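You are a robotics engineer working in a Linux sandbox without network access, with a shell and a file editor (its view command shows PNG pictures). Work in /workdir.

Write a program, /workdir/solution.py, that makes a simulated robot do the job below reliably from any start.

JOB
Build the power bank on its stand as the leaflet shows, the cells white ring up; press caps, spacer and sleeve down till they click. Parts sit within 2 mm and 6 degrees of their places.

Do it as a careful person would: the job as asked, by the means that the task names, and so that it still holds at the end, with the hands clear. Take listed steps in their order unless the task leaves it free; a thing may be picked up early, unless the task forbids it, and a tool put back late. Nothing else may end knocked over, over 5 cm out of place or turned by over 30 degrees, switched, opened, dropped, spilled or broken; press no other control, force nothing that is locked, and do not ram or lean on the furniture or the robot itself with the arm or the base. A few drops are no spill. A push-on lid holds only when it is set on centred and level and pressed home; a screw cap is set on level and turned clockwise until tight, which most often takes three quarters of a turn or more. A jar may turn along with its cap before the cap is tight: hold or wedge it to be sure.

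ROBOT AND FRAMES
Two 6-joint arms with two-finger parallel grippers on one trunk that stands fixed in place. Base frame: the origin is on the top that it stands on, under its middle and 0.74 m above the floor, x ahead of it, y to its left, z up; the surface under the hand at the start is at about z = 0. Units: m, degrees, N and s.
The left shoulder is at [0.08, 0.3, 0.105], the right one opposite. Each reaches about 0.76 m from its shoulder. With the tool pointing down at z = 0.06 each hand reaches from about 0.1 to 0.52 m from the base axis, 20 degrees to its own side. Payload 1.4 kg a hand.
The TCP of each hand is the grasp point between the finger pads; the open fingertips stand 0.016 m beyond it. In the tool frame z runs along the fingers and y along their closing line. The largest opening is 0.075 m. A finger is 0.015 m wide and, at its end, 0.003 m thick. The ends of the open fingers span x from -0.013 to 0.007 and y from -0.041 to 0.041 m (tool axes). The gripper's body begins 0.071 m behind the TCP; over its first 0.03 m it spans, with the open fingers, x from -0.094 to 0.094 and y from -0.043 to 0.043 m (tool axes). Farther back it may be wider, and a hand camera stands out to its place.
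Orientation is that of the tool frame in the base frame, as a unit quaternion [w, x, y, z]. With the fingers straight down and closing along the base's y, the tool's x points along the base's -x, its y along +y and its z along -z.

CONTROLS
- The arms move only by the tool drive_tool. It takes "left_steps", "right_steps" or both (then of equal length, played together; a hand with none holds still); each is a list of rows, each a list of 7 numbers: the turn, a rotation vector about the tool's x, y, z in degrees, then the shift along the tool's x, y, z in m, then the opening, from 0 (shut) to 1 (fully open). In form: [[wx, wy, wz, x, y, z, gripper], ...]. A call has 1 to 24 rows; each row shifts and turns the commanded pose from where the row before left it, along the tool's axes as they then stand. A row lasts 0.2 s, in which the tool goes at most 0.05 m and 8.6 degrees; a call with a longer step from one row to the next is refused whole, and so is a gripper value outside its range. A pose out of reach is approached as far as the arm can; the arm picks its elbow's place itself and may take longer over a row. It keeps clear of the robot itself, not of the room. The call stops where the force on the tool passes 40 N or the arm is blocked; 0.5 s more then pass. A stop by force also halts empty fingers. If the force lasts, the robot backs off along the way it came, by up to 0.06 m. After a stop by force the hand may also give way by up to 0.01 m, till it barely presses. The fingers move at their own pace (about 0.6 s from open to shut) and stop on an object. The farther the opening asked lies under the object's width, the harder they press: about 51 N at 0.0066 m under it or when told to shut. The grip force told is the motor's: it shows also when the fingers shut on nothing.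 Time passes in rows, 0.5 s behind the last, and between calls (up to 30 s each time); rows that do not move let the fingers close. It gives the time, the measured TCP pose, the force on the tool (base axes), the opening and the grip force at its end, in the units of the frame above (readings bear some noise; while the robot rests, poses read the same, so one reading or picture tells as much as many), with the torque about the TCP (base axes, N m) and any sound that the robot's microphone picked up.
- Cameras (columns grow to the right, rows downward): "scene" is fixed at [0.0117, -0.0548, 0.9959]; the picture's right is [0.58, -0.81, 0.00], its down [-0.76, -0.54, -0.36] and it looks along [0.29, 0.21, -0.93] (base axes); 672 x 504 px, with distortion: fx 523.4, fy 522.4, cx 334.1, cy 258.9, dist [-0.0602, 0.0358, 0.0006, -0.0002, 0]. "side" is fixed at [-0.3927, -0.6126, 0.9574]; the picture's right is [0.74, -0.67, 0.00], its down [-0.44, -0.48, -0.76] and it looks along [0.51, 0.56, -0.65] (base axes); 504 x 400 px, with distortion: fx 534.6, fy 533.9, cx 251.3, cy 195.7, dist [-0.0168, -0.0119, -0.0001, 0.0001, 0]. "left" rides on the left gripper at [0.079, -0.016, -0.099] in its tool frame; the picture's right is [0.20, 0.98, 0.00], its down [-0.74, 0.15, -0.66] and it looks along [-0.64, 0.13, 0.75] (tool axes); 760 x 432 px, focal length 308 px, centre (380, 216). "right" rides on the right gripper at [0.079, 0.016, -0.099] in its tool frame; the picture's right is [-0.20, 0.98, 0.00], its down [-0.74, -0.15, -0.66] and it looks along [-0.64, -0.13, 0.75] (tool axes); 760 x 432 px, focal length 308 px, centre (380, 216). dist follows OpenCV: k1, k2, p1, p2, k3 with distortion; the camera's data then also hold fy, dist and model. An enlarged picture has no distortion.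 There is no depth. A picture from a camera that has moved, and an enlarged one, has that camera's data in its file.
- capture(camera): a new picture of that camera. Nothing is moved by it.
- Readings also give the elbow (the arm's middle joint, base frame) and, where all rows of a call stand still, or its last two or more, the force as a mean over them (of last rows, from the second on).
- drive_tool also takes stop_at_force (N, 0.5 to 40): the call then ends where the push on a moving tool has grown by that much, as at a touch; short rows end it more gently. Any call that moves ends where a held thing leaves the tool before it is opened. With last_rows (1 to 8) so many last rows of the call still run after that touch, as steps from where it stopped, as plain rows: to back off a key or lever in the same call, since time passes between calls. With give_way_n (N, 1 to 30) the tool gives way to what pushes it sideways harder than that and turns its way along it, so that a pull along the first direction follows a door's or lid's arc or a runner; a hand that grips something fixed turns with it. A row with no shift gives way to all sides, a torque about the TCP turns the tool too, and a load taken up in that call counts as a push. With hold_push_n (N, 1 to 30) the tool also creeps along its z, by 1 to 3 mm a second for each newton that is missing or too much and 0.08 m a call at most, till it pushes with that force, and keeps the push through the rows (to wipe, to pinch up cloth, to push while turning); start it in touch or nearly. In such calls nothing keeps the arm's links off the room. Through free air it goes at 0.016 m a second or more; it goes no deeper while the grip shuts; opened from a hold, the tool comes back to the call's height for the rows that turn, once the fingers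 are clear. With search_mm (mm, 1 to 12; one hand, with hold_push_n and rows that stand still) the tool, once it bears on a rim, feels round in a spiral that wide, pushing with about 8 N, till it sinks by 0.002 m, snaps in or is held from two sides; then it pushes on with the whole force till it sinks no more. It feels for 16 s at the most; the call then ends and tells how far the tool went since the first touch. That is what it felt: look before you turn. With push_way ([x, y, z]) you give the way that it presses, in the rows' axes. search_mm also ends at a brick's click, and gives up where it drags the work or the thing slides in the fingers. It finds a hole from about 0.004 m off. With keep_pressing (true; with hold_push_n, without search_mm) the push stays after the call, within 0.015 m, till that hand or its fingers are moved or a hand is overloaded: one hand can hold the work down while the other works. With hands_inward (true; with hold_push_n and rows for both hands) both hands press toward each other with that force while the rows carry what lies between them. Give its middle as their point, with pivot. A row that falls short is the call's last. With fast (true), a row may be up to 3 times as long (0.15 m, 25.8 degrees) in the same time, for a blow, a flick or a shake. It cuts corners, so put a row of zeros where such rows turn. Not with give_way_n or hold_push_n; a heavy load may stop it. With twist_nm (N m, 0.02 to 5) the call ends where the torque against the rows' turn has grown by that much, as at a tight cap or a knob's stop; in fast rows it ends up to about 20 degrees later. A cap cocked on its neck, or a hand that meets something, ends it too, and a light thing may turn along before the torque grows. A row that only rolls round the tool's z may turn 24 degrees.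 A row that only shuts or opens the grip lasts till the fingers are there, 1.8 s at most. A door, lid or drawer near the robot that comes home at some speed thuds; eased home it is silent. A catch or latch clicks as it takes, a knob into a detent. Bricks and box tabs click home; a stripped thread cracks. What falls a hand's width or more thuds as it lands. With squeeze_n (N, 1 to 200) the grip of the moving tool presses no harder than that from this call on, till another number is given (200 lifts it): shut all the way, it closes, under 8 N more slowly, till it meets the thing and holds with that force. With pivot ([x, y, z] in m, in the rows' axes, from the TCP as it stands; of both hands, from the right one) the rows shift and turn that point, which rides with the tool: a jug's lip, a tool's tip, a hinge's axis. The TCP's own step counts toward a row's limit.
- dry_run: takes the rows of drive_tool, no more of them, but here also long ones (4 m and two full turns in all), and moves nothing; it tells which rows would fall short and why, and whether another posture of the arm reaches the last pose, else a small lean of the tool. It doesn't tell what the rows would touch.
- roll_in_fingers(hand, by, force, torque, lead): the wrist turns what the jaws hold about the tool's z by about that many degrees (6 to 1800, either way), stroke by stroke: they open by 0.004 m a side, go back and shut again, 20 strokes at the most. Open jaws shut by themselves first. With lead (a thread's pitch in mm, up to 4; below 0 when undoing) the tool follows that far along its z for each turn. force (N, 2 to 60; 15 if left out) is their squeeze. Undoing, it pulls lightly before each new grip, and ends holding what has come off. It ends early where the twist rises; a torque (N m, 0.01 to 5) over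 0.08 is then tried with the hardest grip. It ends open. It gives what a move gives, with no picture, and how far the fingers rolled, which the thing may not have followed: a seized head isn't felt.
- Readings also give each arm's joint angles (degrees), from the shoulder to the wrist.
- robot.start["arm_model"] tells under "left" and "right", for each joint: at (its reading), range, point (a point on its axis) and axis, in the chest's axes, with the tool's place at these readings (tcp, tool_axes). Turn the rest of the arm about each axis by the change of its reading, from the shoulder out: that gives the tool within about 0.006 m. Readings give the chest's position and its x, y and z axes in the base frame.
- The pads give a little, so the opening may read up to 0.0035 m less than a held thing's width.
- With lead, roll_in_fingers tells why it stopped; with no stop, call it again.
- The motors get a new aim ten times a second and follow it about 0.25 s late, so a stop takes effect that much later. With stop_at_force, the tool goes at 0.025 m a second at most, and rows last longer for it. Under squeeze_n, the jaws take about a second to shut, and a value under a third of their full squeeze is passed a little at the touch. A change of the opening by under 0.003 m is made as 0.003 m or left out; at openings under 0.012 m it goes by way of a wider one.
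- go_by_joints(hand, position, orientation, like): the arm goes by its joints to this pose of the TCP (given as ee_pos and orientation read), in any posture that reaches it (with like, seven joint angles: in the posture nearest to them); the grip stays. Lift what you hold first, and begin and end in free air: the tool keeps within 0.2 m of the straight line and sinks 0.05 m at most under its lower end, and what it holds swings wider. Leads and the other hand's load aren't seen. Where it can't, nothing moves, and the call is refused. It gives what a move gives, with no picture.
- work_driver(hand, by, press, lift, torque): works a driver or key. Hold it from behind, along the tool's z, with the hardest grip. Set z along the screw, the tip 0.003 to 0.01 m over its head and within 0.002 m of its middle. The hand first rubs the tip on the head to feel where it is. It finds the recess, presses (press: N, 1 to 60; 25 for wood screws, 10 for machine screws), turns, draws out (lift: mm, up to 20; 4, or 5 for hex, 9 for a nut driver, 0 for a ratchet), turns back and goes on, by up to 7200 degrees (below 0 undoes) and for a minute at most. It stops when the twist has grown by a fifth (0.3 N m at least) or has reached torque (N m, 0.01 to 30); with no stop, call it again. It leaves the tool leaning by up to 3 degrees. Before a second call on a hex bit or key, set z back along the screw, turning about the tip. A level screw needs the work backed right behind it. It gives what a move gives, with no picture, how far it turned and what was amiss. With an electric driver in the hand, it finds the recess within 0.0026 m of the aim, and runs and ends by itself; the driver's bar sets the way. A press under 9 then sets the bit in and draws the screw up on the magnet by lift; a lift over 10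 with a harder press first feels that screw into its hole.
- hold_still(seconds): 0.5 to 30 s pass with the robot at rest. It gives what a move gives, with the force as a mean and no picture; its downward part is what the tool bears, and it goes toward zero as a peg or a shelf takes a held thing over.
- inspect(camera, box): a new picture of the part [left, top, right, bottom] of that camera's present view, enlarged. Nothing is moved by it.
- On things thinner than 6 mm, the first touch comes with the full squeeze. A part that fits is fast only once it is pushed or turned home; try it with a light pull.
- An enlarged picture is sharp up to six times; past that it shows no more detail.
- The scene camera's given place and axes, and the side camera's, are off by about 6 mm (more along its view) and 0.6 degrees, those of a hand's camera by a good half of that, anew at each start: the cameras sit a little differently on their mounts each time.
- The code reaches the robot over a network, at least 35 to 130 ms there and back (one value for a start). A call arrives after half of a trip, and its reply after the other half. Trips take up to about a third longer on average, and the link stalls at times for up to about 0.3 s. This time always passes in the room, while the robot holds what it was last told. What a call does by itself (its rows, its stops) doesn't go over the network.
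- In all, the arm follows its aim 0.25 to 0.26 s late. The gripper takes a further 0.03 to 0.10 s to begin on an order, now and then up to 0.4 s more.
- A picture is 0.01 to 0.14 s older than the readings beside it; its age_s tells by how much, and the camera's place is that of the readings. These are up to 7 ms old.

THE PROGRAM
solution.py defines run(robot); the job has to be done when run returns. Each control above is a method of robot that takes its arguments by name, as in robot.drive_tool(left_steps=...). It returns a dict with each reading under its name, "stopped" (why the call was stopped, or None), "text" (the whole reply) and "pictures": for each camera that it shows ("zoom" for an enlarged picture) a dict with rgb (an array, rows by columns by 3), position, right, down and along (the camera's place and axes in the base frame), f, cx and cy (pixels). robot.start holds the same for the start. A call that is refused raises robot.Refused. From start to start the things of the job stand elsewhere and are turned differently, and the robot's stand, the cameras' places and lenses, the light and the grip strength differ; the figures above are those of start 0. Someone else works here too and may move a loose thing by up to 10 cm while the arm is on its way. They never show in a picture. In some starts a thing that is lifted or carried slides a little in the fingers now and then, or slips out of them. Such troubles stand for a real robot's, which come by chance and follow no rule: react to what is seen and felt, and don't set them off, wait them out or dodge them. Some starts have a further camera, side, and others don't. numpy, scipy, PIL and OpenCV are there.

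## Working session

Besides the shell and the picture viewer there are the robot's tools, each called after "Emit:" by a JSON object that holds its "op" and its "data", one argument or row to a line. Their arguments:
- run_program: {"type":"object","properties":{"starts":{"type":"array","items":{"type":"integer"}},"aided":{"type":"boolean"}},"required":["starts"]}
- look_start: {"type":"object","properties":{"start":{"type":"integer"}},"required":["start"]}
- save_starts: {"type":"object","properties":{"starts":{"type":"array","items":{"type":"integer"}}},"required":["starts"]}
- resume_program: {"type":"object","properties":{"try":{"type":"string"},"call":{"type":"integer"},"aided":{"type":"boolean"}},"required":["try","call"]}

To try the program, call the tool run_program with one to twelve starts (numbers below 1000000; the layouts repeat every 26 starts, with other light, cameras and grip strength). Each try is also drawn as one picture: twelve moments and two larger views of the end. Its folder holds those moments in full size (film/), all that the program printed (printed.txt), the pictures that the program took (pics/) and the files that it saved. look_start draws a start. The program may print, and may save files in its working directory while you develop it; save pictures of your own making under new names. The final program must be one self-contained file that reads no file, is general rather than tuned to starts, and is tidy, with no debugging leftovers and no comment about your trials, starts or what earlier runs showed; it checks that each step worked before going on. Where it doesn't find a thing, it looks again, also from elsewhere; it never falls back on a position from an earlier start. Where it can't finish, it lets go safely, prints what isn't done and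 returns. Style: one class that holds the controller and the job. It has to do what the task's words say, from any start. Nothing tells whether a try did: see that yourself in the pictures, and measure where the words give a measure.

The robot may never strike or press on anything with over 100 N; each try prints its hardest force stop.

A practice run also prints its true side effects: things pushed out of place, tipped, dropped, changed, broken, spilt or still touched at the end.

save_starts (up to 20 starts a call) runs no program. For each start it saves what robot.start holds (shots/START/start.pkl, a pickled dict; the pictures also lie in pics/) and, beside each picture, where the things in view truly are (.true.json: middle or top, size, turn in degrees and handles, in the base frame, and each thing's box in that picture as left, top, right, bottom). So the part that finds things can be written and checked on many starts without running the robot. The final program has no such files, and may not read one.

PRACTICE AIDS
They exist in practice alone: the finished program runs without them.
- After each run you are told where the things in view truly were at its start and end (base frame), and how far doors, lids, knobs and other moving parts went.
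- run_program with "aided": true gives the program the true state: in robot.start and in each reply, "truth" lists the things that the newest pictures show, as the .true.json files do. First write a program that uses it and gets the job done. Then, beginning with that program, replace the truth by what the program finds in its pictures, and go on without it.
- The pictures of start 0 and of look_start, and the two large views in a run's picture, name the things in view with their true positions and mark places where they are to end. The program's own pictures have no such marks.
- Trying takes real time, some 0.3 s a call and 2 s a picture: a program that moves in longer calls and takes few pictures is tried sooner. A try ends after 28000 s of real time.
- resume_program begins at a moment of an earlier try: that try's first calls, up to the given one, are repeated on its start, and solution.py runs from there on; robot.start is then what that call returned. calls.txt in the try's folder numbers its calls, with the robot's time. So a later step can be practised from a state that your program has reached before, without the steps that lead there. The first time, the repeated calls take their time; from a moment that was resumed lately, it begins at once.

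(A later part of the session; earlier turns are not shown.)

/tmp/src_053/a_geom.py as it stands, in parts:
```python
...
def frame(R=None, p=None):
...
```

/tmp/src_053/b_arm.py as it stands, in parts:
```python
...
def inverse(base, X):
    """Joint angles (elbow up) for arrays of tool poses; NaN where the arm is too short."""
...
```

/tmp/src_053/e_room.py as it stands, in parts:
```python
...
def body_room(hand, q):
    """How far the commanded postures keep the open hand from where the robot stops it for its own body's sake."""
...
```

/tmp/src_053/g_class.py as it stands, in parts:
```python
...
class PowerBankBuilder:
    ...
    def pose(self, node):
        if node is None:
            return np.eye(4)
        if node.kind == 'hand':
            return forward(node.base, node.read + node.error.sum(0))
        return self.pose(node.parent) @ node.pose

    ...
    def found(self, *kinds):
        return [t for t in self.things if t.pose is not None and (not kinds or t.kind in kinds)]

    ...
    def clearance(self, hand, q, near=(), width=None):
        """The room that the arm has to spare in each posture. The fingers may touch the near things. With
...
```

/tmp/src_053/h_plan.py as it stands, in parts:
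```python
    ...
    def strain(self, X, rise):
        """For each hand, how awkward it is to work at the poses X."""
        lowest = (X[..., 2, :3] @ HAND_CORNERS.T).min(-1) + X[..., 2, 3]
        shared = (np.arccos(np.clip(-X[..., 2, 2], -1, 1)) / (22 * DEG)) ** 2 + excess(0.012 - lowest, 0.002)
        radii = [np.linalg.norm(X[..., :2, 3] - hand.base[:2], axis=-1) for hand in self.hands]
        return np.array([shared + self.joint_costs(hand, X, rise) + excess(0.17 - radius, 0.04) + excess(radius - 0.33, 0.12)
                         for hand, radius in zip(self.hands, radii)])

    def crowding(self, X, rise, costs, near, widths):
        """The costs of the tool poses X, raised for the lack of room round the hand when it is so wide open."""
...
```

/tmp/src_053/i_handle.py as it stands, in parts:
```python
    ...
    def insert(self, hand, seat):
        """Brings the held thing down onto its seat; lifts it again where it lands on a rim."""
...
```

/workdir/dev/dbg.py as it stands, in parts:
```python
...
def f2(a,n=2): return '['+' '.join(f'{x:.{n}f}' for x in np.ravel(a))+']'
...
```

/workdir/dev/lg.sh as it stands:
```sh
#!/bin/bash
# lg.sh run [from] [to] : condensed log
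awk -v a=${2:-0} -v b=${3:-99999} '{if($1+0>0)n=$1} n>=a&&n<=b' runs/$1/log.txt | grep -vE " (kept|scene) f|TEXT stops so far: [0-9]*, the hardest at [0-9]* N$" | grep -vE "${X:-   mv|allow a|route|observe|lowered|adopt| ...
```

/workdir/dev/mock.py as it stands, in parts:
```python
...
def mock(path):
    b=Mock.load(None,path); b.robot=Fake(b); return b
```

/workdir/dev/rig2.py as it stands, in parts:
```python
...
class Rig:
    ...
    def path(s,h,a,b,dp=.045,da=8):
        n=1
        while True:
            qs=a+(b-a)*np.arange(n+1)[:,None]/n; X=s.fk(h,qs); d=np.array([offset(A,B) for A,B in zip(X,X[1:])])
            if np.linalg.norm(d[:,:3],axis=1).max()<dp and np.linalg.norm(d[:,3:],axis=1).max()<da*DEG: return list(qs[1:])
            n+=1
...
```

```bash
cd /workdir; cat > /tmp/b7.py <<'E'
import sys; sys.path.insert(0,'/workdir/dev')
from mock import *
b=mock(sys.argv[1]); hand=b.hands[1]; print(f2(hand.error.sum(0)/DEG),f2(hand.sag/DEG))
t=min([t for t in b.found('dust cap') if t.seat is None],key=lambda t:np.linalg.norm(b.pose(t)[:3,3]-BASES['left']))
S=frame(p=(.113,.294,0))@RAKES
st=b.strain(S,.03)[1]; tot=b.crowding(S,.03,b.strain(S,.03),[t],.002)[1]
for k in np.argsort(tot)[:10]:
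    Y=S[k]; q=inverse(hand.base,Y)-hand.error.sum(0)
    print('dir',f2(Y[:3,2]),'y',f2(Y[:3,1]),'strain %.1f tot %.1f'%(st[k],tot[k]),f2(q/DEG,0),'body %.1f clear %.1f'%(body_room(hand,q+hand.sag)*1e3,b.clearance(hand,q,[t],.002)*1e3))
E
OMP_NUM_THREADS=1 python3 /tmp/b7.py runs/052_start57/state_prep.pkl
```

```text
[1.08 -1.93 -0.47 0.88 0.22 -2.91] [-0.05 0.13 0.02 -0.04 0.00 -0.00]
dir [-0.37 0.64 -0.67] y [-0.33 0.58 0.74] strain 10.5 tot 18.4 [71 57 -25 22 33 57] body 0.0 clear -4.0
dir [-0.29 0.51 -0.81] y [-0.40 0.70 0.59] strain 12.3 tot 19.0 [73 66 -49 47 25 53] body 0.4 clear -3.6
dir [-0.15 0.57 -0.81] y [-0.21 0.78 0.59] strain 7.3 tot 22.1 [75 55 -27 31 16 69] body -1.9 clear -5.9
dir [-0.35 0.51 -0.78] y [-0.06 0.82 0.57] strain 36.9 tot 50.8 [72 63 -39 41 29 73] body 10.3 clear -5.7
dir [-0.29 0.76 -0.58] y [-0.74 0.21 0.64] strain 40.1 tot 73.1 [73 50 -11 4 29 32] body -5.4 clear -9.4
dir [0.00 0.59 -0.81] y [0.00 0.81 0.59] strain 7.3 tot 78.4 [78 49 -15 23 6 84] body -6.5 clear -14.2
dir [-0.27 0.56 -0.78] y [-0.68 0.46 0.57] strain 10.9 tot 79.2 [74 63 -45 42 23 35] body -9.9 clear -13.9
dir [-0.31 0.64 -0.70] y [-0.85 0.15 0.51] strain 9.0 tot 84.2 [75 57 -31 27 27 18] body -10.6 clear -14.6
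dir [-0.48 0.66 -0.58] y [-0.77 0.01 0.64] strain 40.2 tot 86.1 [71 59 -30 22 41 17] body -7.2 clear -11.2
dir [-0.40 0.65 -0.65] y [-0.61 0.34 0.72] strain 9.8 tot 87.4 [71 60 -31 25 35 36] body -10.9 clear -14.9
```

Emit:
{"op": "run_program", "data": {
  "starts": [56,59,61,64,65,66,67,71,72,73,74,77],
  "aided": true
}}

```text
start 56: the program ran to its end; ended at 767 s after 452 calls; force stops 0; side effects: none; picture: runs/053_start56/film.png
truly, at the start (base frame, m): steel assembly stand middle [0.28, 0.231, 0.009], turned -18.0 degrees; copper contact plate middle [0.242, 0.439, 0.015], turned -113.0 degrees; purple round cell middle [0.317, -0.061, 0.033], turned 24.0 degrees; purple round cell middle [0.257, 0.129, 0.033], turned -9.0 degrees; purple round cell middle [0.16, 0.179, 0.033], turned -43.0 degrees; purple round cell middle [0.447, -0.128, 0.033], turned 123.0 degrees; purple round cell middle [0.083, 0.127, 0.033], turned 55.0 degrees; red cell bridge middle [0.294, 0.418, 0.013], turned -113.0 degrees; green charger board middle [0.345, 0.396, 0.018], turned -113.0 degrees; black foot cap middle [0.19, 0.461, 0.018], turned -113.0 degrees; white cell spacer middle [0.438, 0.386, 0.011], turned 79.0 degrees; blue metal sleeve middle [0.439, 0.014, 0.015], turned -88.0 degrees; grey top cap middle [0.165, 0.04, 0.004], turned -46.0 degrees; orange dust cap middle [0.183, 0.124, 0.005], turned 48.0 degrees; orange dust cap middle [0.469, 0.245, 0.005], turned 119.0 degrees; teal phone back middle [0.324, -0.29, 0.031], turned -90.0 degrees
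truly, at the end (base frame, m): steel assembly stand middle [0.28, 0.231, 0.009], turned -18.0 degrees; copper contact plate middle [0.28, 0.231, 0.021], turned 162.0 degrees; purple round cell middle [0.26, 0.238, 0.055], turned 53.0 degrees; purple round cell middle [0.3, 0.225, 0.055], turned 72.0 degrees; purple round cell middle [0.28, 0.231, 0.055], turned 51.0 degrees; purple round cell middle [0.24, 0.244, 0.055], turned -28.0 degrees; purple round cell middle [0.32, 0.219, 0.055], turned 110.0 degrees; red cell bridge middle [0.28, 0.232, 0.087], turned 162.0 degrees; green charger board middle [0.28, 0.231, 0.095], turned 162.0 degrees; black foot cap middle [0.28, 0.231, 0.019], turned 162.0 degrees; white cell spacer middle [0.28, 0.231, 0.032], turned -18.0 degrees; blue metal sleeve middle [0.28, 0.231, 0.062], turned -18.0 degrees; grey top cap middle [0.28, 0.231, 0.105], turned -18.0 degrees; orange dust cap middle [0.255, 0.239, 0.108], turned -18.0 degrees; orange dust cap middle [0.305, 0.224, 0.108], turned 162.0 degrees; long parts board middle [0.268, 0.428, 0.007], turned -113.0 degrees
The power bank is built.

start 59: the program ran to its end; ended at 993 s after 604 calls; force stops 0; side effects: none; picture: runs/053_start59/film.png
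truly, at the start (base frame, m): steel assembly stand middle [0.318, 0.161, 0.009], turned -81.0 degrees; copper contact plate middle [0.313, 0.38, 0.015], turned -100.0 degrees; purple round cell middle [0.403, 0.179, 0.033], turned 179.0 degrees; purple round cell middle [0.423, -0.139, 0.033], turned -53.0 degrees; purple round cell middle [0.296, 0.011, 0.033], turned -2.0 degrees; purple round cell middle [0.207, 0.113, 0.033], turned -73.0 degrees; purple round cell middle [0.188, 0.162, 0.033], turned 14.0 degrees; red cell bridge middle [0.368, 0.37, 0.013], turned -100.0 degrees; green charger board middle [0.423, 0.36, 0.018], turned -100.0 degrees; black foot cap middle [0.258, 0.389, 0.018], turned -100.0 degrees; white cell spacer middle [0.195, -0.037, 0.011], turned -93.0 degrees; blue metal sleeve middle [0.456, 0.192, 0.043], turned -101.0 degrees; grey top cap middle [0.149, -0.167, 0.004], turned -111.0 degrees; orange dust cap middle [0.25, -0.141, 0.005], turned -69.0 degrees; orange dust cap middle [0.099, 0.118, 0.005], turned -65.0 degrees; long parts board middle [0.341, 0.375, 0.007], turned -100.0 degrees
truly, at the end (base frame, m): steel assembly stand middle [0.318, 0.161, 0.009], turned -81.0 degrees; copper contact plate middle [0.318, 0.161, 0.021], turned 98.0 degrees; purple round cell middle [0.319, 0.161, 0.055], turned -132.0 degrees; purple round cell middle [0.312, 0.202, 0.055], turned 156.0 degrees; purple round cell middle [0.315, 0.182, 0.055], turned 81.0 degrees; purple round cell middle [0.325, 0.119, 0.055], turned -34.0 degrees; purple round cell middle [0.322, 0.14, 0.055], turned 76.0 degrees; red cell bridge middle [0.318, 0.161, 0.087], turned 99.0 degrees; green charger board middle [0.319, 0.161, 0.095], turned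 99.0 degrees; black foot cap middle [0.318, 0.161, 0.019], turned 99.0 degrees; white cell spacer middle [0.318, 0.161, 0.032], turned -81.0 degrees; blue metal sleeve middle [0.318, 0.161, 0.062], turned 99.0 degrees; grey top cap middle [0.318, 0.161, 0.105], turned 99.0 degrees; orange dust cap middle [0.314, 0.187, 0.108], turned 98.0 degrees; orange dust cap middle [0.322, 0.135, 0.108], turned -82.0 degrees; long parts board middle [0.341, 0.375, 0.007], turned -100.0 degrees
top cap: the top cap sits badly in the fingers
top cap: the top cap sits badly in the fingers
dust cap: the stand is not in sight
The power bank is built.

start 61: the program ran to its end; ended at 1016 s after 575 calls; force stops 0; side effects: none; picture: runs/053_start61/film.png
truly, at the start (base frame, m): steel assembly stand middle [0.172, 0.127, 0.009], turned -121.0 degrees; copper contact plate middle [0.31, 0.319, 0.015], turned -95.0 degrees; purple round cell middle [0.274, 0.178, 0.033], turned 35.0 degrees; purple round cell middle [0.123, -0.041, 0.033], turned 92.0 degrees; purple round cell middle [0.258, -0.184, 0.033], turned 173.0 degrees; purple round cell middle [0.444, -0.098, 0.033], turned 151.0 degrees; purple round cell middle [0.278, -0.11, 0.033], turned -120.0 degrees; red cell bridge middle [0.149, 0.386, 0.008], turned 14.0 degrees; green charger board middle [0.422, 0.31, 0.018], turned -95.0 degrees; black foot cap middle [0.255, 0.324, 0.018], turned -95.0 degrees; white cell spacer middle [0.367, 0.149, 0.011], turned -124.0 degrees; blue metal sleeve middle [0.428, 0.021, 0.015], turned 91.0 degrees; grey top cap middle [0.249, -0.042, 0.004], turned 3.0 degrees; orange dust cap middle [0.126, -0.117, 0.005], turned 121.0 degrees; orange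 dust cap middle [0.372, -0.208, 0.005], turned 31.0 degrees; long parts board middle [0.338, 0.317, 0.007], turned -95.0 degrees
truly, at the end (base frame, m): steel assembly stand middle [0.172, 0.127, 0.009], turned -121.0 degrees; copper contact plate middle [0.171, 0.127, 0.021], turned 59.0 degrees; purple round cell middle [0.15, 0.091, 0.055], turned 48.0 degrees; purple round cell middle [0.161, 0.109, 0.055], turned 39.0 degrees; purple round cell middle [0.172, 0.127, 0.055], turned 73.0 degrees; red cell bridge middle [0.172, 0.127, 0.087], turned -121.0 degrees; green charger board middle [0.172, 0.127, 0.095], turned -121.0 degrees; black foot cap middle [0.172, 0.127, 0.019], turned -121.0 degrees; white cell spacer middle [0.172, 0.127, 0.032], turned -121.0 degrees; blue metal sleeve middle [0.172, 0.127, 0.062], turned -121.0 degrees; grey top cap middle [0.172, 0.127, 0.105], turned -121.0 degrees; orange dust cap middle [0.185, 0.149, 0.108], turned 61.0 degrees; orange dust cap middle [0.159, 0.105, 0.108], turned 59.0 degrees; long parts board middle [0.338, 0.317, 0.007], turned -95.0 degrees; teal phone back middle [0.324, -0.39, 0.031], turned -90.0 degrees; new socket board middle [0.289, -0.255, 0.015], turned -90.0 degrees
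cell: the left arm was stopped: stopped in row 6 (left hand): the held thing left the tool; the commanded pose is now the measured one
cell: the left arm has no clear way
sleeve: the sleeve is not where it was
The power bank is built.

start 64: the program ran to its end; ended at 1502 s after 1477 calls; force stops 0; side effects: none; picture: runs/053_start64/film.png
truly, at the start (base frame, m): steel assembly stand middle [0.3, 0.054, 0.009], turned -86.0 degrees; copper contact plate middle [0.289, 0.25, 0.015], turned -79.0 degrees; purple round cell middle [0.375, -0.334, 0.033], turned -40.0 degrees; purple round cell middle [0.448, 0.116, 0.033], turned 129.0 degrees; purple round cell middle [0.461, 0.014, 0.033], turned -138.0 degrees; purple round cell middle [0.289, -0.227, 0.033], turned 108.0 degrees; purple round cell middle [0.157, -0.133, 0.033], turned 105.0 degrees; red cell bridge middle [0.114, 0.181, 0.008], turned -105.0 degrees; green charger board middle [0.399, 0.271, 0.018], turned -79.0 degrees; black foot cap middle [0.234, 0.24, 0.018], turned -79.0 degrees; white cell spacer middle [0.207, -0.143, 0.011], turned -87.0 degrees; blue metal sleeve middle [0.468, -0.231, 0.015], turned -60.0 degrees; grey top cap middle [0.129, 0.036, 0.004], turned 1.0 degrees; orange dust cap middle [0.185, -0.039, 0.005], turned 155.0 degrees; orange dust cap middle [0.404, 0.048, 0.005], turned -66.0 degrees; long parts board middle [0.317, 0.256, 0.007], turned -79.0 degrees
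truly, at the end (base frame, m): steel assembly stand middle [0.3, 0.054, 0.009], turned -86.0 degrees; copper contact plate middle [0.3, 0.054, 0.021], turned 95.0 degrees; purple round cell middle [0.126, -0.052, 0.009], turned -8.0 degrees; purple round cell middle [0.303, 0.012, 0.055], turned 46.0 degrees; purple round cell middle [0.3, 0.054, 0.055], turned 168.0 degrees; purple round cell middle [0.298, 0.075, 0.055], turned 78.0 degrees; purple round cell middle [0.301, 0.033, 0.055], turned -11.0 degrees; red cell bridge middle [0.114, 0.181, 0.008], turned -105.0 degrees; green charger board middle [0.399, 0.271, 0.018], turned -79.0 degrees; black foot cap middle [0.3, 0.054, 0.019], turned 94.0 degrees; white cell spacer middle [0.3, 0.054, 0.032], turned -86.0 degrees; blue metal sleeve middle [0.468, -0.231, 0.015], turned -60.0 degrees; grey top cap middle [0.125, 0.036, 0.004], turned 1.0 degrees; orange dust cap middle [0.112, -0.054, 0.005], turned 82.0 degrees; orange dust cap middle [0.404, 0.048, 0.005], turned -66.0 degrees; long parts board middle [0.317, 0.256, 0.007], turned -79.0 degrees
cell: the right arm was stopped: stopped in row 4 (right hand): the held thing left the tool; the commanded pose is now the measured one
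cell: the left arm was stopped: stopped in row 19 (left hand): the held thing left the tool; the commanded pose is now the measured one
cell: the left arm has no clear way
cell: the left arm has no clear way
cell: the right arm has no clear way
cell: no cell is in sight
cell: no cell is in sight
cell: no cell is in sight
cell: no cell is in sight
cell: no cell is in sight
cell: no cell is in sight
cell: no cell is in sight
cell: no cell is in sight
cell: no cell is in sight
cell: no cell is in sight
cell: no cell is in sight
cell: no cell is in sight
Giving up: the cell could not be fitted.
Not fitted: cell, bridge, board, sleeve, top cap, dust cap.

start 65: the program ran to its end; ended at 872 s after 563 calls; force stops 0; side effects: none; picture: runs/053_start65/film.png
truly, at the start (base frame, m): steel assembly stand middle [0.32, 0.365, 0.009], turned -83.0 degrees; copper contact plate middle [0.284, 0.54, 0.015], turned -88.0 degrees; purple round cell middle [0.415, 0.171, 0.033], turned -16.0 degrees; purple round cell middle [0.463, 0.354, 0.033], turned 68.0 degrees; purple round cell middle [0.237, 0.084, 0.033], turned -167.0 degrees; purple round cell middle [0.299, 0.093, 0.033], turned 53.0 degrees; purple round cell middle [0.139, 0.125, 0.033], turned 67.0 degrees; red cell bridge middle [0.059, 0.49, 0.008], turned 117.0 degrees; green charger board middle [0.396, 0.544, 0.018], turned -88.0 degrees; white cell spacer middle [0.406, 0.316, 0.011], turned -86.0 degrees; blue metal sleeve middle [0.421, 0.042, 0.015], turned 88.0 degrees; grey top cap middle [0.186, 0.245, 0.004], turned 5.0 degrees; orange dust cap middle [0.465, 0.149, 0.005], turned 39.0 degrees; teal phone back middle [0.324, -0.19, 0.031], turned -90.0 degrees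; black cell holder middle [0.354, 0.155, 0.008], turned -90.0 degrees; leaflet middle [0.598, 0.35, 0.133], turned -90.0 degrees
truly, at the end (base frame, m): steel assembly stand middle [0.32, 0.365, 0.009], turned -83.0 degrees; copper contact plate middle [0.32, 0.365, 0.021], turned -83.0 degrees; purple round cell middle [0.318, 0.386, 0.055], turned -171.0 degrees; purple round cell middle [0.315, 0.407, 0.055], turned -119.0 degrees; purple round cell middle [0.325, 0.324, 0.055], turned -84.0 degrees; purple round cell middle [0.32, 0.366, 0.055], turned 54.0 degrees; purple round cell middle [0.323, 0.344, 0.055], turned 169.0 degrees; red cell bridge middle [0.32, 0.365, 0.087], turned 97.0 degrees; green charger board middle [0.32, 0.366, 0.095], turned -83.0 degrees; black foot cap middle [0.32, 0.365, 0.019], turned -83.0 degrees; white cell spacer middle [0.32, 0.365, 0.032], turned -83.0 degrees; blue metal sleeve middle [0.32, 0.365, 0.062], turned 97.0 degrees; grey top cap middle [0.32, 0.365, 0.105], turned -83.0 degrees; orange dust cap middle [0.317, 0.391, 0.108], turned 96.0 degrees; black cell holder middle [0.354, 0.155, 0.008], turned -90.0 degrees; new socket board middle [0.289, -0.055, 0.015], turned -90.0 degrees
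sleeve: the left arm would meet the robot
The power bank is built.

start 66: the program ran to its end; ended at 1025 s after 597 calls; force stops 2, the hardest at 57 N; side effects: none; picture: runs/053_start66/film.png
truly, at the start (base frame, m): steel assembly stand middle [0.387, 0.164, 0.009], turned 84.0 degrees; copper contact plate middle [0.279, 0.372, 0.015], turned -98.0 degrees; purple round cell middle [0.167, 0.035, 0.033], turned 60.0 degrees; purple round cell middle [0.112, 0.144, 0.033], turned -146.0 degrees; purple round cell middle [0.263, -0.089, 0.033], turned -26.0 degrees; purple round cell middle [0.255, 0.216, 0.033], turned -69.0 degrees; purple round cell middle [0.165, -0.006, 0.033], turned -172.0 degrees; red cell bridge middle [0.212, 0.123, 0.008], turned -124.0 degrees; green charger board middle [0.39, 0.356, 0.018], turned -98.0 degrees; black foot cap middle [0.224, 0.38, 0.018], turned -98.0 degrees; white cell spacer middle [0.133, -0.195, 0.011], turned -72.0 degrees; blue metal sleeve middle [0.409, -0.179, 0.015], turned -156.0 degrees; grey top cap middle [0.248, -0.026, 0.004], turned -90.0 degrees; orange dust cap middle [0.084, 0.064, 0.005], turned -157.0 degrees; orange dust cap middle [0.089, -0.11, 0.005], turned -156.0 degrees; teal phone back middle [0.324, -0.39, 0.031], turned -90.0 degrees
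truly, at the end (base frame, m): steel assembly stand middle [0.388, 0.164, 0.009], turned 83.0 degrees; copper contact plate middle [0.426, 0.092, 0.002], turned -112.0 degrees; purple round cell middle [0.167, 0.035, 0.033], turned 60.0 degrees; purple round cell middle [0.112, 0.144, 0.033], turned -146.0 degrees; purple round cell middle [0.263, -0.089, 0.033], turned -26.0 degrees; purple round cell middle [0.255, 0.216, 0.033], turned -69.0 degrees; purple round cell middle [0.165, -0.006, 0.033], turned -172.0 degrees; red cell bridge middle [0.212, 0.123, 0.008], turned -124.0 degrees; green charger board middle [0.39, 0.356, 0.018], turned -98.0 degrees; black foot cap middle [0.388, 0.164, 0.019], turned -97.0 degrees; white cell spacer middle [0.133, -0.195, 0.011], turned -72.0 degrees; blue metal sleeve middle [0.409, -0.179, 0.015], turned -156.0 degrees; grey top cap middle [0.248, -0.026, 0.004], turned -90.0 degrees; orange dust cap middle [0.084, 0.064, 0.005], turned -157.0 degrees; orange dust cap middle [0.089, -0.11, 0.005], turned -156.0 degrees; long parts board middle [0.307, 0.368, 0.007], turned -98.0 degrees
plate: the left arm was stopped: stopped in row 11 (left hand): the held thing left the tool; the commanded pose is now the measured one
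plate: the left arm was stopped: stopped in row 1 (left hand): the force on the tool passed its limit at 56 N (the readings are from after the stop); the commanded pose is now the measured one
plate: the plate was not gripped well
plate: the plate was not gripped well
plate: the left arm was stopped: stopped in row 1 (left hand): the force on the tool passed its limit at 57 N (the readings are from after the stop); the commanded pose is now the measured one
plate: the plate was not gripped well
plate: the plate was not gripped well
plate: the left arm was stopped: stopped in row 23 (left hand): the held thing left the tool; the commanded pose is now the measured one
plate: the left arm was stopped: stopped in row 5 (left hand): the held thing left the tool; the commanded pose is now the measured one
plate: the left arm was stopped: stopped in row 5 (left hand): the held thing left the tool; the commanded pose is now the measured one
plate: the left arm was stopped: stopped in row 5 (left hand): the held thing left the tool; the commanded pose is now the measured one
plate: the left arm was stopped: stopped in row 5 (left hand): the held thing left the tool; the commanded pose is now the measured one
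plate: the left arm was stopped: stopped in row 6 (left hand): the held thing left the tool; the commanded pose is now the measured one
plate: the left arm was stopped: stopped in row 4 (left hand): the held thing left the tool; the commanded pose is now the measured one
Giving up: the plate could not be fitted.
Not fitted: plate, spacer, cell, bridge, board, sleeve, top cap, dust cap.

start 67: the program ran to its end; ended at 928 s after 553 calls; force stops 0; side effects: none; picture: runs/053_start67/film.png
truly, at the start (base frame, m): steel assembly stand middle [0.336, 0.365, 0.009], turned -88.0 degrees; copper contact plate middle [0.295, 0.535, 0.015], turned -90.0 degrees; purple round cell middle [0.249, 0.339, 0.033], turned -53.0 degrees; purple round cell middle [0.419, 0.155, 0.033], turned 44.0 degrees; purple round cell middle [0.213, 0.297, 0.033], turned -76.0 degrees; purple round cell middle [0.417, 0.345, 0.033], turned 153.0 degrees; purple round cell middle [0.179, 0.137, 0.033], turned -27.0 degrees; red cell bridge middle [0.087, 0.548, 0.008], turned -58.0 degrees; green charger board middle [0.407, 0.535, 0.018], turned -90.0 degrees; black foot cap middle [0.239, 0.535, 0.018], turned -90.0 degrees; white cell spacer middle [0.15, 0.221, 0.011], turned 16.0 degrees; blue metal sleeve middle [0.446, 0.042, 0.015], turned -91.0 degrees; grey top cap middle [0.176, 0.408, 0.004], turned 170.0 degrees; orange dust cap middle [0.448, 0.254, 0.005], turned 22.0 degrees; orange dust cap middle [0.289, 0.142, 0.005], turned 78.0 degrees; teal phone back middle [0.324, -0.19, 0.031], turned -90.0 degrees
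truly, at the end (base frame, m): steel assembly stand middle [0.336, 0.365, 0.009], turned -88.0 degrees; copper contact plate middle [0.335, 0.364, 0.021], turned -88.0 degrees; purple round cell middle [0.337, 0.323, 0.055], turned -127.0 degrees; purple round cell middle [0.336, 0.344, 0.055], turned 70.0 degrees; purple round cell middle [0.335, 0.386, 0.055], turned 2.0 degrees; purple round cell middle [0.336, 0.365, 0.055], turned -169.0 degrees; purple round cell middle [0.334, 0.407, 0.055], turned -163.0 degrees; red cell bridge middle [0.336, 0.365, 0.087], turned -88.0 degrees; green charger board middle [0.336, 0.365, 0.095], turned -88.0 degrees; black foot cap middle [0.336, 0.365, 0.019], turned -88.0 degrees; white cell spacer middle [0.336, 0.365, 0.032], turned 92.0 degrees; blue metal sleeve middle [0.336, 0.365, 0.062], turned 92.0 degrees; grey top cap middle [0.336, 0.365, 0.105], turned 92.0 degrees; orange dust cap middle [0.337, 0.339, 0.108], turned 92.0 degrees; orange dust cap middle [0.335, 0.391, 0.108], turned 93.0 degrees; black cell holder middle [0.354, 0.155, 0.008], turned -90.0 degrees
cell: the cell is not where it was
bridge: the left arm was stopped: stopped in row 6 (left hand): the held thing left the tool; the commanded pose is now the measured one
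The power bank is built.

start 71: the program ran to its end; ended at 1490 s after 1008 calls; force stops 0; side effects: none; picture: runs/053_start71/film.png
truly, at the start (base frame, m): steel assembly stand middle [0.241, 0.49, 0.009], turned -103.0 degrees; copper contact plate middle [0.158, 0.699, 0.015], turned -82.0 degrees; purple round cell middle [0.359, 0.514, 0.033], turned 162.0 degrees; purple round cell middle [0.156, 0.17, 0.033], turned -12.0 degrees; purple round cell middle [0.356, 0.43, 0.033], turned 30.0 degrees; purple round cell middle [0.187, 0.32, 0.033], turned 79.0 degrees; purple round cell middle [0.32, 0.15, 0.033], turned 166.0 degrees; red cell bridge middle [0.097, 0.426, 0.008], turned 1.0 degrees; green charger board middle [0.269, 0.714, 0.018], turned -82.0 degrees; black foot cap middle [0.103, 0.691, 0.018], turned -82.0 degrees; white cell spacer middle [0.402, 0.453, 0.011], turned -91.0 degrees; blue metal sleeve middle [0.378, 0.251, 0.043], turned -94.0 degrees; grey top cap middle [0.11, 0.548, 0.004], turned -31.0 degrees; orange dust cap middle [0.423, 0.192, 0.005], turned -90.0 degrees; orange dust cap middle [0.196, 0.263, 0.005], turned -126.0 degrees; long parts board middle [0.186, 0.702, 0.007], turned -82.0 degrees
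truly, at the end (base frame, m): 
plate: the left arm was stopped: stopped in row 5 (left hand): the held thing left the tool; the commanded pose is now the measured one
bridge: the left arm would meet the robot
top cap: the left arm was stopped: stopped in row 9 (left hand): the held thing left the tool; the commanded pose is now the measured one
top cap: the left arm was stopped: stopped in row 5 (left hand): the held thing left the tool; the commanded pose is now the measured one
top cap: the top cap sits badly in the fingers
top cap: the top cap is not where it was
top cap: the top cap was not gripped well
top cap: the top cap is not where it was
top cap: a place cannot be seen from close by
top cap: a place cannot be seen from close by
top cap: the top cap is not where it was
top cap: a place cannot be seen from close by
top cap: the top cap is not where it was
top cap: the top cap is not where it was
top cap: the top cap is not where it was
top cap: a place cannot be seen from close by
top cap: a place cannot be seen from close by
top cap: a place cannot be seen from close by
top cap: a place cannot be seen from close by
top cap: a place cannot be seen from close by
top cap: the top cap sits badly in the fingers
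top cap: the top cap is not where it was
top cap: a place cannot be seen from close by
top cap: the top cap is not where it was
top cap: the top cap is not where it was
Giving up: the top cap could not be fitted.
Not fitted: top cap, dust cap.

start 72: the program ran to its end; ended at 952 s after 551 calls; force stops 0; side effects: none; picture: runs/053_start72/film.png
truly, at the start (base frame, m): steel assembly stand middle [0.294, 0.167, 0.009], turned -86.0 degrees; copper contact plate middle [0.311, 0.379, 0.015], turned -88.0 degrees; purple round cell middle [0.452, 0.174, 0.033], turned 5.0 degrees; purple round cell middle [0.42, 0.131, 0.033], turned 148.0 degrees; purple round cell middle [0.272, -0.022, 0.033], turned -119.0 degrees; purple round cell middle [0.303, -0.144, 0.033], turned 120.0 degrees; purple round cell middle [0.441, -0.053, 0.033], turned -107.0 degrees; red cell bridge middle [0.367, 0.381, 0.013], turned -88.0 degrees; green charger board middle [0.423, 0.382, 0.018], turned -88.0 degrees; black foot cap middle [0.255, 0.378, 0.018], turned -88.0 degrees; white cell spacer middle [0.155, 0.262, 0.011], turned -68.0 degrees; blue metal sleeve middle [0.142, 0.038, 0.015], turned 151.0 degrees; grey top cap middle [0.136, -0.114, 0.004], turned -14.0 degrees; orange dust cap middle [0.475, -0.127, 0.005], turned 81.0 degrees; orange dust cap middle [0.255, -0.084, 0.005], turned -149.0 degrees; teal phone back middle [0.324, -0.39, 0.031], turned -90.0 degrees
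truly, at the end (base frame, m): steel assembly stand middle [0.29, 0.18, 0.009], turned -86.0 degrees; copper contact plate middle [0.29, 0.181, 0.021], turned -85.0 degrees; purple round cell middle [0.29, 0.18, 0.055], turned 4.0 degrees; purple round cell middle [0.288, 0.201, 0.055], turned 14.0 degrees; purple round cell middle [0.287, 0.222, 0.055], turned 120.0 degrees; purple round cell middle [0.292, 0.159, 0.055], turned 28.0 degrees; purple round cell middle [0.293, 0.139, 0.055], turned -40.0 degrees; red cell bridge middle [0.29, 0.18, 0.087], turned 94.0 degrees; green charger board middle [0.29, 0.181, 0.095], turned 94.0 degrees; black foot cap middle [0.29, 0.18, 0.019], turned 94.0 degrees; white cell spacer middle [0.29, 0.18, 0.032], turned 94.0 degrees; blue metal sleeve middle [0.29, 0.18, 0.062], turned 94.0 degrees; grey top cap middle [0.29, 0.18, 0.105], turned -86.0 degrees; orange dust cap middle [0.288, 0.206, 0.108], turned 95.0 degrees; orange dust cap middle [0.292, 0.154, 0.108], turned -85.0 degrees; long parts board middle [0.339, 0.38, 0.007], turned -88.0 degrees
plate: the stand is not in sight
spacer: the right arm would meet the robot
The power bank is built.

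start 73: the program ran to its end; ended at 1022 s after 711 calls; force stops 1, the hardest at 54 N; side effects: none; picture: runs/053_start73/film.png
truly, at the start (base frame, m): steel assembly stand middle [0.232, 0.281, 0.009], turned 172.0 degrees; copper contact plate middle [0.298, 0.466, 0.015], turned -100.0 degrees; purple round cell middle [0.054, 0.069, 0.033], turned 85.0 degrees; purple round cell middle [0.1, -0.079, 0.033], turned 6.0 degrees; purple round cell middle [0.367, 0.304, 0.033], turned 6.0 degrees; purple round cell middle [0.489, 0.0, 0.033], turned -167.0 degrees; purple round cell middle [0.422, 0.188, 0.033], turned -131.0 degrees; red cell bridge middle [0.427, 0.295, 0.008], turned 70.0 degrees; green charger board middle [0.408, 0.448, 0.018], turned -100.0 degrees; black foot cap middle [0.243, 0.476, 0.018], turned -100.0 degrees; white cell spacer middle [0.157, 0.092, 0.011], turned -6.0 degrees; blue metal sleeve middle [0.424, 0.026, 0.043], turned -83.0 degrees; grey top cap middle [0.44, 0.168, 0.004], turned 47.0 degrees; orange dust cap middle [0.18, 0.135, 0.005], turned 46.0 degrees; orange dust cap middle [0.241, -0.032, 0.005], turned -23.0 degrees; teal phone back middle [0.324, -0.29, 0.031], turned -90.0 degrees
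truly, at the end (base frame, m): steel assembly stand middle [0.232, 0.281, 0.009], turned 172.0 degrees; copper contact plate middle [0.231, 0.281, 0.021], turned 172.0 degrees; purple round cell middle [0.211, 0.285, 0.055], turned 86.0 degrees; purple round cell middle [0.232, 0.281, 0.055], turned 9.0 degrees; purple round cell middle [0.273, 0.275, 0.055], turned -69.0 degrees; purple round cell middle [0.19, 0.287, 0.055], turned 158.0 degrees; purple round cell middle [0.252, 0.278, 0.055], turned -124.0 degrees; red cell bridge middle [0.231, 0.282, 0.087], turned -8.0 degrees; green charger board middle [0.231, 0.281, 0.095], turned 172.0 degrees; black foot cap middle [0.232, 0.281, 0.019], turned 172.0 degrees; white cell spacer middle [0.232, 0.281, 0.032], turned -8.0 degrees; blue metal sleeve middle [0.232, 0.281, 0.062], turned -8.0 degrees; grey top cap middle [0.232, 0.281, 0.105], turned 172.0 degrees; orange dust cap middle [0.257, 0.278, 0.108], turned -8.0 degrees; orange dust cap middle [0.206, 0.285, 0.108], turned -8.0 degrees; long parts board middle [0.326, 0.462, 0.007], turned -100.0 degrees
spacer: the spacer is not home
spacer: the spacer is not home
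spacer: the spacer is not home
The power bank is built.

start 74: the program ran to its end; ended at 1084 s after 719 calls; force stops 1, the hardest at 42 N; side effects: none; picture: runs/053_start74/film.png
truly, at the start (base frame, m): steel assembly stand middle [0.206, 0.341, 0.009], turned 94.0 degrees; copper contact plate middle [0.3, 0.552, 0.015], turned -76.0 degrees; purple round cell middle [0.312, 0.286, 0.033], turned -157.0 degrees; purple round cell middle [0.484, 0.066, 0.033], turned 85.0 degrees; purple round cell middle [0.26, 0.212, 0.033], turned -64.0 degrees; purple round cell middle [0.418, 0.43, 0.033], turned -82.0 degrees; purple round cell middle [0.431, 0.266, 0.033], turned 24.0 degrees; red cell bridge middle [0.075, 0.55, 0.008], turned 67.0 degrees; green charger board middle [0.408, 0.578, 0.018], turned -76.0 degrees; black foot cap middle [0.245, 0.539, 0.018], turned -76.0 degrees; white cell spacer middle [0.266, 0.096, 0.011], turned -53.0 degrees; blue metal sleeve middle [0.348, 0.381, 0.015], turned -90.0 degrees; grey top cap middle [0.042, 0.145, 0.004], turned -10.0 degrees; orange dust cap middle [0.087, 0.031, 0.005], turned 30.0 degrees; orange dust cap middle [0.204, -0.008, 0.005], turned -148.0 degrees; teal phone back middle [0.324, -0.19, 0.031], turned -90.0 degrees
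truly, at the end (base frame, m): steel assembly stand middle [0.195, 0.334, 0.009], turned 94.0 degrees; copper contact plate middle [0.195, 0.334, 0.021], turned -86.0 degrees; purple round cell middle [0.192, 0.376, 0.055], turned -18.0 degrees; purple round cell middle [0.198, 0.292, 0.055], turned -35.0 degrees; purple round cell middle [0.194, 0.355, 0.055], turned -33.0 degrees; purple round cell middle [0.196, 0.313, 0.055], turned 68.0 degrees; purple round cell middle [0.195, 0.334, 0.055], turned 55.0 degrees; red cell bridge middle [0.195, 0.334, 0.087], turned 94.0 degrees; green charger board middle [0.195, 0.334, 0.095], turned 94.0 degrees; black foot cap middle [0.195, 0.334, 0.019], turned -86.0 degrees; white cell spacer middle [0.195, 0.334, 0.032], turned 94.0 degrees; blue metal sleeve middle [0.195, 0.334, 0.062], turned 94.0 degrees; grey top cap middle [0.195, 0.334, 0.105], turned 93.0 degrees; orange dust cap middle [0.196, 0.308, 0.108], turned 93.0 degrees; orange dust cap middle [0.193, 0.36, 0.108], turned 95.0 degrees; long parts board middle [0.327, 0.559, 0.007], turned -76.0 degrees
spacer: the spacer is not home
cell: the left arm was stopped: out of reach
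The power bank is built.

start 77: the program ran to its end; ended at 1248 s after 744 calls; force stops 0; side effects: none; picture: runs/053_start77/film.png
truly, at the start (base frame, m): steel assembly stand middle [0.264, 0.1, 0.009], turned -90.0 degrees; copper contact plate middle [0.259, 0.317, 0.015], turned -96.0 degrees; purple round cell middle [0.393, 0.065, 0.033], turned 36.0 degrees; purple round cell middle [0.185, -0.212, 0.033], turned 161.0 degrees; purple round cell middle [0.331, 0.035, 0.033], turned 92.0 degrees; purple round cell middle [0.377, -0.138, 0.033], turned -107.0 degrees; purple round cell middle [0.14, 0.103, 0.033], turned 151.0 degrees; red cell bridge middle [0.386, 0.164, 0.008], turned -126.0 degrees; green charger board middle [0.37, 0.304, 0.018], turned -96.0 degrees; black foot cap middle [0.203, 0.323, 0.018], turned -96.0 degrees; white cell spacer middle [0.06, -0.145, 0.011], turned -60.0 degrees; blue metal sleeve middle [0.186, -0.119, 0.015], turned 176.0 degrees; grey top cap middle [0.058, 0.141, 0.004], turned -67.0 degrees; orange dust cap middle [0.266, -0.211, 0.005], turned 62.0 degrees; orange dust cap middle [0.21, -0.011, 0.005], turned -109.0 degrees; red parts bin middle [0.544, 0.397, 0.063], turned -94.0 degrees
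truly, at the end (base frame, m): steel assembly stand middle [0.264, 0.1, 0.009], turned -90.0 degrees; copper contact plate middle [0.264, 0.1, 0.021], turned 90.0 degrees; purple round cell middle [0.264, 0.1, 0.055], turned -94.0 degrees; purple round cell middle [0.264, 0.121, 0.055], turned 103.0 degrees; purple round cell middle [0.264, 0.079, 0.055], turned 24.0 degrees; purple round cell middle [0.264, 0.142, 0.055], turned -146.0 degrees; purple round cell middle [0.264, 0.058, 0.055], turned -124.0 degrees; red cell bridge middle [0.264, 0.1, 0.087], turned 90.0 degrees; green charger board middle [0.264, 0.1, 0.095], turned 90.0 degrees; black foot cap middle [0.264, 0.1, 0.019], turned 90.0 degrees; white cell spacer middle [0.264, 0.1, 0.032], turned -90.0 degrees; blue metal sleeve middle [0.264, 0.1, 0.062], turned 90.0 degrees; grey top cap middle [0.264, 0.1, 0.105], turned -90.0 degrees; orange dust cap middle [0.264, 0.074, 0.108], turned 90.0 degrees; orange dust cap middle [0.264, 0.126, 0.108], turned -90.0 degrees; long parts board middle [0.286, 0.314, 0.007], turned -96.0 degrees
plate: the left arm was stopped: stopped in row 6 (left hand): the held thing left the tool; the commanded pose is now the measured one
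cell: the cell is not where it was let go
cell: the cell sits badly in the fingers
sleeve: the left arm was stopped: stopped in row 7 (left hand): the held thing left the tool; the commanded pose is now the measured one
The power bank is built.
```

```bash
cd /workdir
X='route|adopt|TEXT every|observe|SNAP|identify' W=190 dev/lg.sh 053_start66 60 215 | grep -v "^[0-9]* align" | head -90
```

```text
60    mv l 8 t94 d [0.0 2.2 0.0 0.0 0.0 0.0] miss [-0.10 -0.23 0.00 0.00 0.10 0.00] F [-1.3 -0.2 0.3]
60 misfit foot cap [-0.5 0.3 4.3 -0.0 0.1 0.5] F [0.3]
61 misfit foot cap [0.2 0.4 3.2 0.2 0.1 0.6] F [2.3]
62 misfit foot cap [0.1 0.3 3.3 0.1 0.1 0.6] F [2.3]
65    mv l 6 t99 d [-0.0 -1.6 -4.5 6.2 0.0 -0.0] miss [0.10 0.85 -0.37 0.13 -0.00 0.00] F [0.2 -0.9 -0.5]
68    mv l 5 t103 d [0.3 0.4 2.9 -3.8 0.2 0.5] miss [0.14 -0.01 -0.24 0.25 0.17 0.16] F [0.6 -0.9 1.1]
70    mv l 5 t105 d [-0.1 0.7 1.8 -2.4 -0.1 -0.2] miss [-0.24 -0.19 -0.03 -0.01 -0.07 -0.35] F [-0.2 0.7 1.5]
70 lowered [1.54 -0.20 -1.18 0.20 0.10 -0.13]
71    mv l 6 t107 d [0.2 0.6 0.9 -1.3 0.1 0.4] miss [0.08 -0.49 -0.59 0.67 0.13 -0.05] F [-0.6 -0.6 4.6]
72 press 7.99 8.40 35.99
73 press 15.99 14.50 35.36
   TEXT heard: snap
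74 press 23.98 20.30 34.44
76    mv l 6 t113 d [-0.0 -1.8 -4.6 6.5 0.0 -0.0] miss [0.11 0.23 -0.08 0.24 -0.30 0.11] F [-0.6 1.0 -1.5]
77 fitted foot cap True 1
   TRUE foot cap [0.0 0.0 19.0] [0.014, 0.024] yaw 0.0 tilt 0
77 PLAN plate [286 373 13] tilt 0 left w21 skew [0 0] tip [0 0 -1] lean 0 roll -0 cost 0.1 seat 0/1
78    mv l 10 t117 d [41.7 -18.1 19.9 -1.2 1.4 43.8] miss [0.34 -0.54 0.18 -0.37 0.18 -0.26] F [2.3 1.2 -0.2]
80    mv l 4 t119 d [-0.1 1.7 3.9 -5.1 -0.1 0.0] miss [-0.05 -0.07 -0.00 0.09 -0.06 0.37] F [0.3 0.8 0.9]
82    mv l 7 t121 d [-0.4 1.3 2.6 -3.9 0.1 -0.5] miss [-0.04 0.16 -0.27 0.27 0.08 -0.05] F [-0.5 -0.3 1.0]
82 lowered [0.04 -0.11 -0.35 -0.20 0.06 0.03]
83 width plate 20.70
84    mv l 6 t126 d [-0.0 -2.0 -4.0 6.0 0.0 -0.0] miss [0.00 -0.27 0.31 -0.04 -0.00 -0.10] F [0.5 -0.4 -1.5]
   TEXT stopped in row 11 (left hand): the held thing left the tool; the commanded pose is now the measured one
85 LOST plate [323 167 64]
85    mv l 11 t130 d [-44.3 4.2 -10.0 5.8 0.0 -46.4] miss [-0.21 0.11 -0.09 0.25 -0.43 -0.18] F [-2.3 1.5 -1.0]
85 TROUBLE the left arm was stopped: stopped in row 11 (left hand): the held thing left the tool; the commanded pose is now the measured one
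87    mv l 13 t134 d [46.5 -12.2 -9.1 16.8 2.7 104.0] miss [0.10 0.08 -0.24 0.16 -0.00 -0.30] F [0.3 -0.7 -1.0]
99 rough plate [331 158 15]
100    mv l 11 t141 d [-59.7 5.1 10.6 -24.4 5.4 -33.2] miss [-0.17 0.36 0.03 0.10 0.02 -0.09] F [0.1 0.8 2.0]
104    mv l 26 t150 d [12.8 12.5 -11.3 14.4 -22.5 132.0] miss [-0.07 -0.05 -0.23 -0.07 0.05 0.22] F [-1.9 -0.1 -0.3]
   TRUTH plate [333 167 2] z [0.0, 0.003] yaw -91.0 tilt 180 | est [335 166 1] yaw 87 tilt 179
106 IDENT True
   TRUTH plate [333 167 2] z [0.0, 0.003] yaw -91.0 tilt 180 | est [333 167 1] yaw 88 tilt 180
106 PLAN plate [333 167 3] tilt 180 left w21 skew [0 0] tip [-32 -0 2] lean 20 roll -0 cost 38.6 aside
107    mv l 7 t160 d [3.0 -5.1 14.9 -17.0 -4.7 -26.1] miss [0.01 0.42 -0.37 0.09 0.15 0.13] F [2.2 -0.4 1.3]
109    mv l 4 t162 d [-0.3 1.0 3.1 -4.5 0.1 -0.0] miss [-0.02 -0.04 -0.23 0.27 -0.01 0.02] F [0.2 0.1 0.6]
111    mv l 6 t164 d [-0.1 1.5 2.2 -3.5 -0.2 0.0] miss [0.03 -1.61 -1.71 2.80 0.12 -0.34] F [-1.3 2.6 14.4]
111 lowered [-4.55 0.23 -13.63 -0.50 -0.01 -0.19]
112    mv l 4 t165 d [-0.0 0.9 0.5 -0.9 -0.1 0.3] miss [0.12 -0.90 -0.54 0.92 0.12 -0.24] F [-1.0 3.3 12.7]
113    mv l 10 t168 d [-0.1 1.6 1.7 -2.8 -0.1 0.2] miss [0.02 -1.71 -1.50 2.51 0.12 -0.34] F [-2.8 2.7 18.0]
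113 lowered [-4.55 0.42 -13.27 -0.68 -0.06 -0.11]
114    mv l 4 t170 d [-0.0 1.0 0.3 -0.6 -0.1 0.3] miss [0.11 -1.00 -0.33 0.72 0.12 -0.24] F [-3.7 2.0 14.0]
115    mv l 10 t172 d [-0.1 1.7 1.5 -2.6 -0.1 0.2] miss [0.10 -1.81 -1.30 2.31 0.12 -0.24] F [-4.1 3.2 19.7]
115 lowered [-3.95 0.44 -13.11 -0.80 -0.08 -0.07]
116    mv l 3 t173 d [-0.1 1.1 0.1 -0.4 -0.1 0.2] miss [0.00 -1.10 -0.13 0.53 0.12 -0.24] F [-4.7 2.4 16.1]
117    mv l 9 t176 d [0.0 1.8 1.3 -2.4 -0.1 0.2] miss [0.10 -1.81 -1.30 2.31 0.12 -0.24] F [-4.0 3.1 23.4]
117 lowered [-3.99 0.43 -13.10 -0.80 -0.08 -0.06]
118    mv l 3 t177 d [-0.1 1.1 0.1 -0.4 -0.1 0.2] miss [-0.01 -1.10 -0.23 0.53 0.12 -0.24] F [-5.4 4.1 19.5]
119    mv l 10 t180 d [0.0 1.8 1.4 -2.4 -0.1 0.2] miss [0.09 -1.51 -1.30 2.31 0.12 -0.24] F [-5.5 2.3 23.6]
119 lowered [-3.44 0.04 -11.76 -0.52 -0.01 -0.16]
120    mv l 13 t183 d [0.0 2.6 0.0 0.0 0.0 0.0] miss [0.10 -1.47 -1.70 1.80 0.10 -0.40] F [-5.2 2.0 21.8]
120 lowered [-3.48 0.76 -13.54 0.53 0.38 -1.05]
121    mv l 13 t186 d [0.0 2.9 0.0 0.0 0.0 0.0] miss [-0.10 -1.12 -2.00 2.00 0.00 -0.40] F [-4.9 2.2 22.4]
121 lowered [-4.03 1.11 -12.98 2.20 0.82 -1.94]
122    mv l 4 t188 d [-0.1 -2.1 3.8 -4.2 -0.2 1.0] miss [0.08 -1.59 0.27 -0.07 0.02 -0.74] F [-2.3 2.3 10.6]
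123    mv l 10 t190 d [-0.1 2.3 0.9 -1.8 -0.0 0.7] miss [0.09 -1.51 -0.90 1.81 0.12 -0.54] F [-6.7 3.6 24.7]
124    mv l 9 t193 d [-0.1 1.9 1.5 -2.9 -0.1 0.5] miss [0.09 -1.84 -1.54 2.89 0.12 -0.54] F [-6.9 2.8 29.2]
125 width plate 0.00
   TEXT stopped in row 1 (left hand): the force on the tool passed its limit at 56 N (the readings are from after the stop); the commanded pose is now the measured one
126 TROUBLE the left arm was stopped: stopped in row 1 (left hand): the force on the tool passed its limit at 56 N (the readings are from after the stop); the commanded pose is now the measu
128    mv l 25 t202 d [44.1 -14.0 -17.7 37.0 21.1 -73.1] miss [-0.60 1.88 0.56 -1.74 0.50 -0.30] F [0.7 0.1 -1.4]
140 PLAN plate [334 165 3] tilt 180 left w21 skew [0 0] tip [32 -0 2] lean -20 roll 0 cost 40.7 aside
142    mv l 15 t209 d [-27.3 13.0 16.3 -24.2 -22.8 -89.3] miss [0.27 2.82 1.72 -1.79 0.13 0.84] F [0.0 0.4 0.5]
144    mv l 3 t211 d [-0.3 -0.4 2.2 -4.6 -0.2 -0.9] miss [-0.20 0.21 0.94 -0.36 -0.14 -0.20] F [1.0 0.5 0.4]
146    mv l 13 t214 d [0.1 -0.0 -0.9 0.3 0.2 0.1] miss [0.25 0.84 -0.06 -1.32 -1.95 0.18] F [0.9 0.1 5.1]
147    mv l 13 t217 d [-0.2 -0.8 0.1 1.3 2.0 -0.2] miss [0.04 0.65 -0.15 -0.44 -1.16 0.27] F [2.1 -1.6 4.5]
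148    mv l 6 t219 d [-0.0 0.9 1.9 -2.9 1.2 -0.3] miss [0.54 -0.83 -1.07 1.66 -2.56 0.17] F [-2.0 5.8 17.1]
148 lowered [7.50 -2.43 -10.42 0.55 2.54 -0.24]
149    mv l 4 t221 d [-0.5 -0.1 0.1 0.3 2.6 -0.2] miss [-0.07 -0.89 0.41 -0.45 -1.36 -0.13] F [2.3 -0.1 2.7]
150    mv l 9 t223 d [0.1 1.8 0.6 -1.5 1.4 0.1] miss [0.73 -1.23 -0.47 0.86 -2.76 1.07] F [-1.9 2.3 14.6]
150 lowered [6.98 -2.02 -10.42 1.21 2.70 0.69]
151    mv l 4 t224 d [-0.7 0.3 -0.5 1.1 2.8 -1.1] miss [0.23 0.41 -1.09 0.85 -1.86 0.76] F [-1.6 0.7 5.7]
152    mv l 10 t227 d [-0.2 0.5 2.1 -2.8 1.9 -0.8] miss [0.43 -0.93 -1.07 1.56 -2.36 0.56] F [-2.9 5.4 17.5]
152 lowered [7.53 -2.43 -10.48 0.70 2.33 0.32]
153    mv l 4 t228 d [-0.4 -0.0 0.1 0.4 2.4 -0.6] miss [0.13 -0.49 0.11 -0.25 -1.76 -0.04] F [2.6 0.8 6.2]
154    mv l 9 t231 d [-0.1 1.4 0.9 -1.7 1.8 0.0] miss [0.13 -1.43 -0.67 1.16 -1.76 0.06] F [-1.5 5.9 18.7]
154 lowered [7.45 -2.05 -10.13 1.01 1.71 0.27]
155    mv l 3 t232 d [-0.1 0.5 -0.3 0.8 1.8 -0.1] miss [-0.07 0.11 -0.89 0.65 -1.36 -0.04] F [-1.4 -0.1 7.5]
156    mv l 10 t235 d [0.1 0.8 1.9 -2.6 1.4 0.0] miss [0.63 -0.93 -0.87 1.36 -2.66 0.46] F [-2.1 3.2 18.2]
156 lowered [7.22 -2.42 -10.36 0.78 2.63 0.03]
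157    mv l 4 t236 d [-0.6 -0.0 -0.1 0.6 2.7 -0.5] miss [-0.07 -0.09 -0.79 0.45 -1.06 0.36] F [-1.3 0.4 5.0]
158    mv l 9 t239 d [0.1 1.0 1.8 -2.4 1.1 -0.4] miss [0.63 -1.13 -0.67 1.06 -2.56 0.36] F [-2.2 4.2 19.2]
158 lowered [6.97 -2.68 -10.39 1.05 2.51 0.04]
159    mv l 4 t240 d [-0.6 0.2 -0.3 0.9 2.6 -0.4] miss [0.03 0.31 -0.99 0.65 -1.56 0.26] F [-2.2 0.5 8.4]
160    mv l 9 t242 d [-0.0 0.6 2.0 -2.6 1.6 -0.3] miss [0.63 -1.03 -0.77 1.16 -2.66 0.26] F [-3.2 3.7 20.0]
160 lowered [7.22 -2.86 -10.42 0.97 2.62 -0.09]
161    mv l 4 t244 d [-0.6 0.1 -0.2 0.8 2.7 -0.3] miss [-0.07 0.11 -0.79 0.55 -1.46 0.06] F [-3.0 -0.5 7.9]
162    mv l 9 t246 d [0.1 0.8 1.8 -2.5 1.5 -0.1] miss [0.73 -1.03 -0.67 1.06 -2.76 0.16] F [-3.1 4.1 19.1]
163    mv l 10 t249 d [-0.7 1.6 1.2 -2.2 2.8 -0.2] miss [0.83 -1.79 -0.71 1.66 -3.16 0.16] F [-3.9 7.0 23.9]
```

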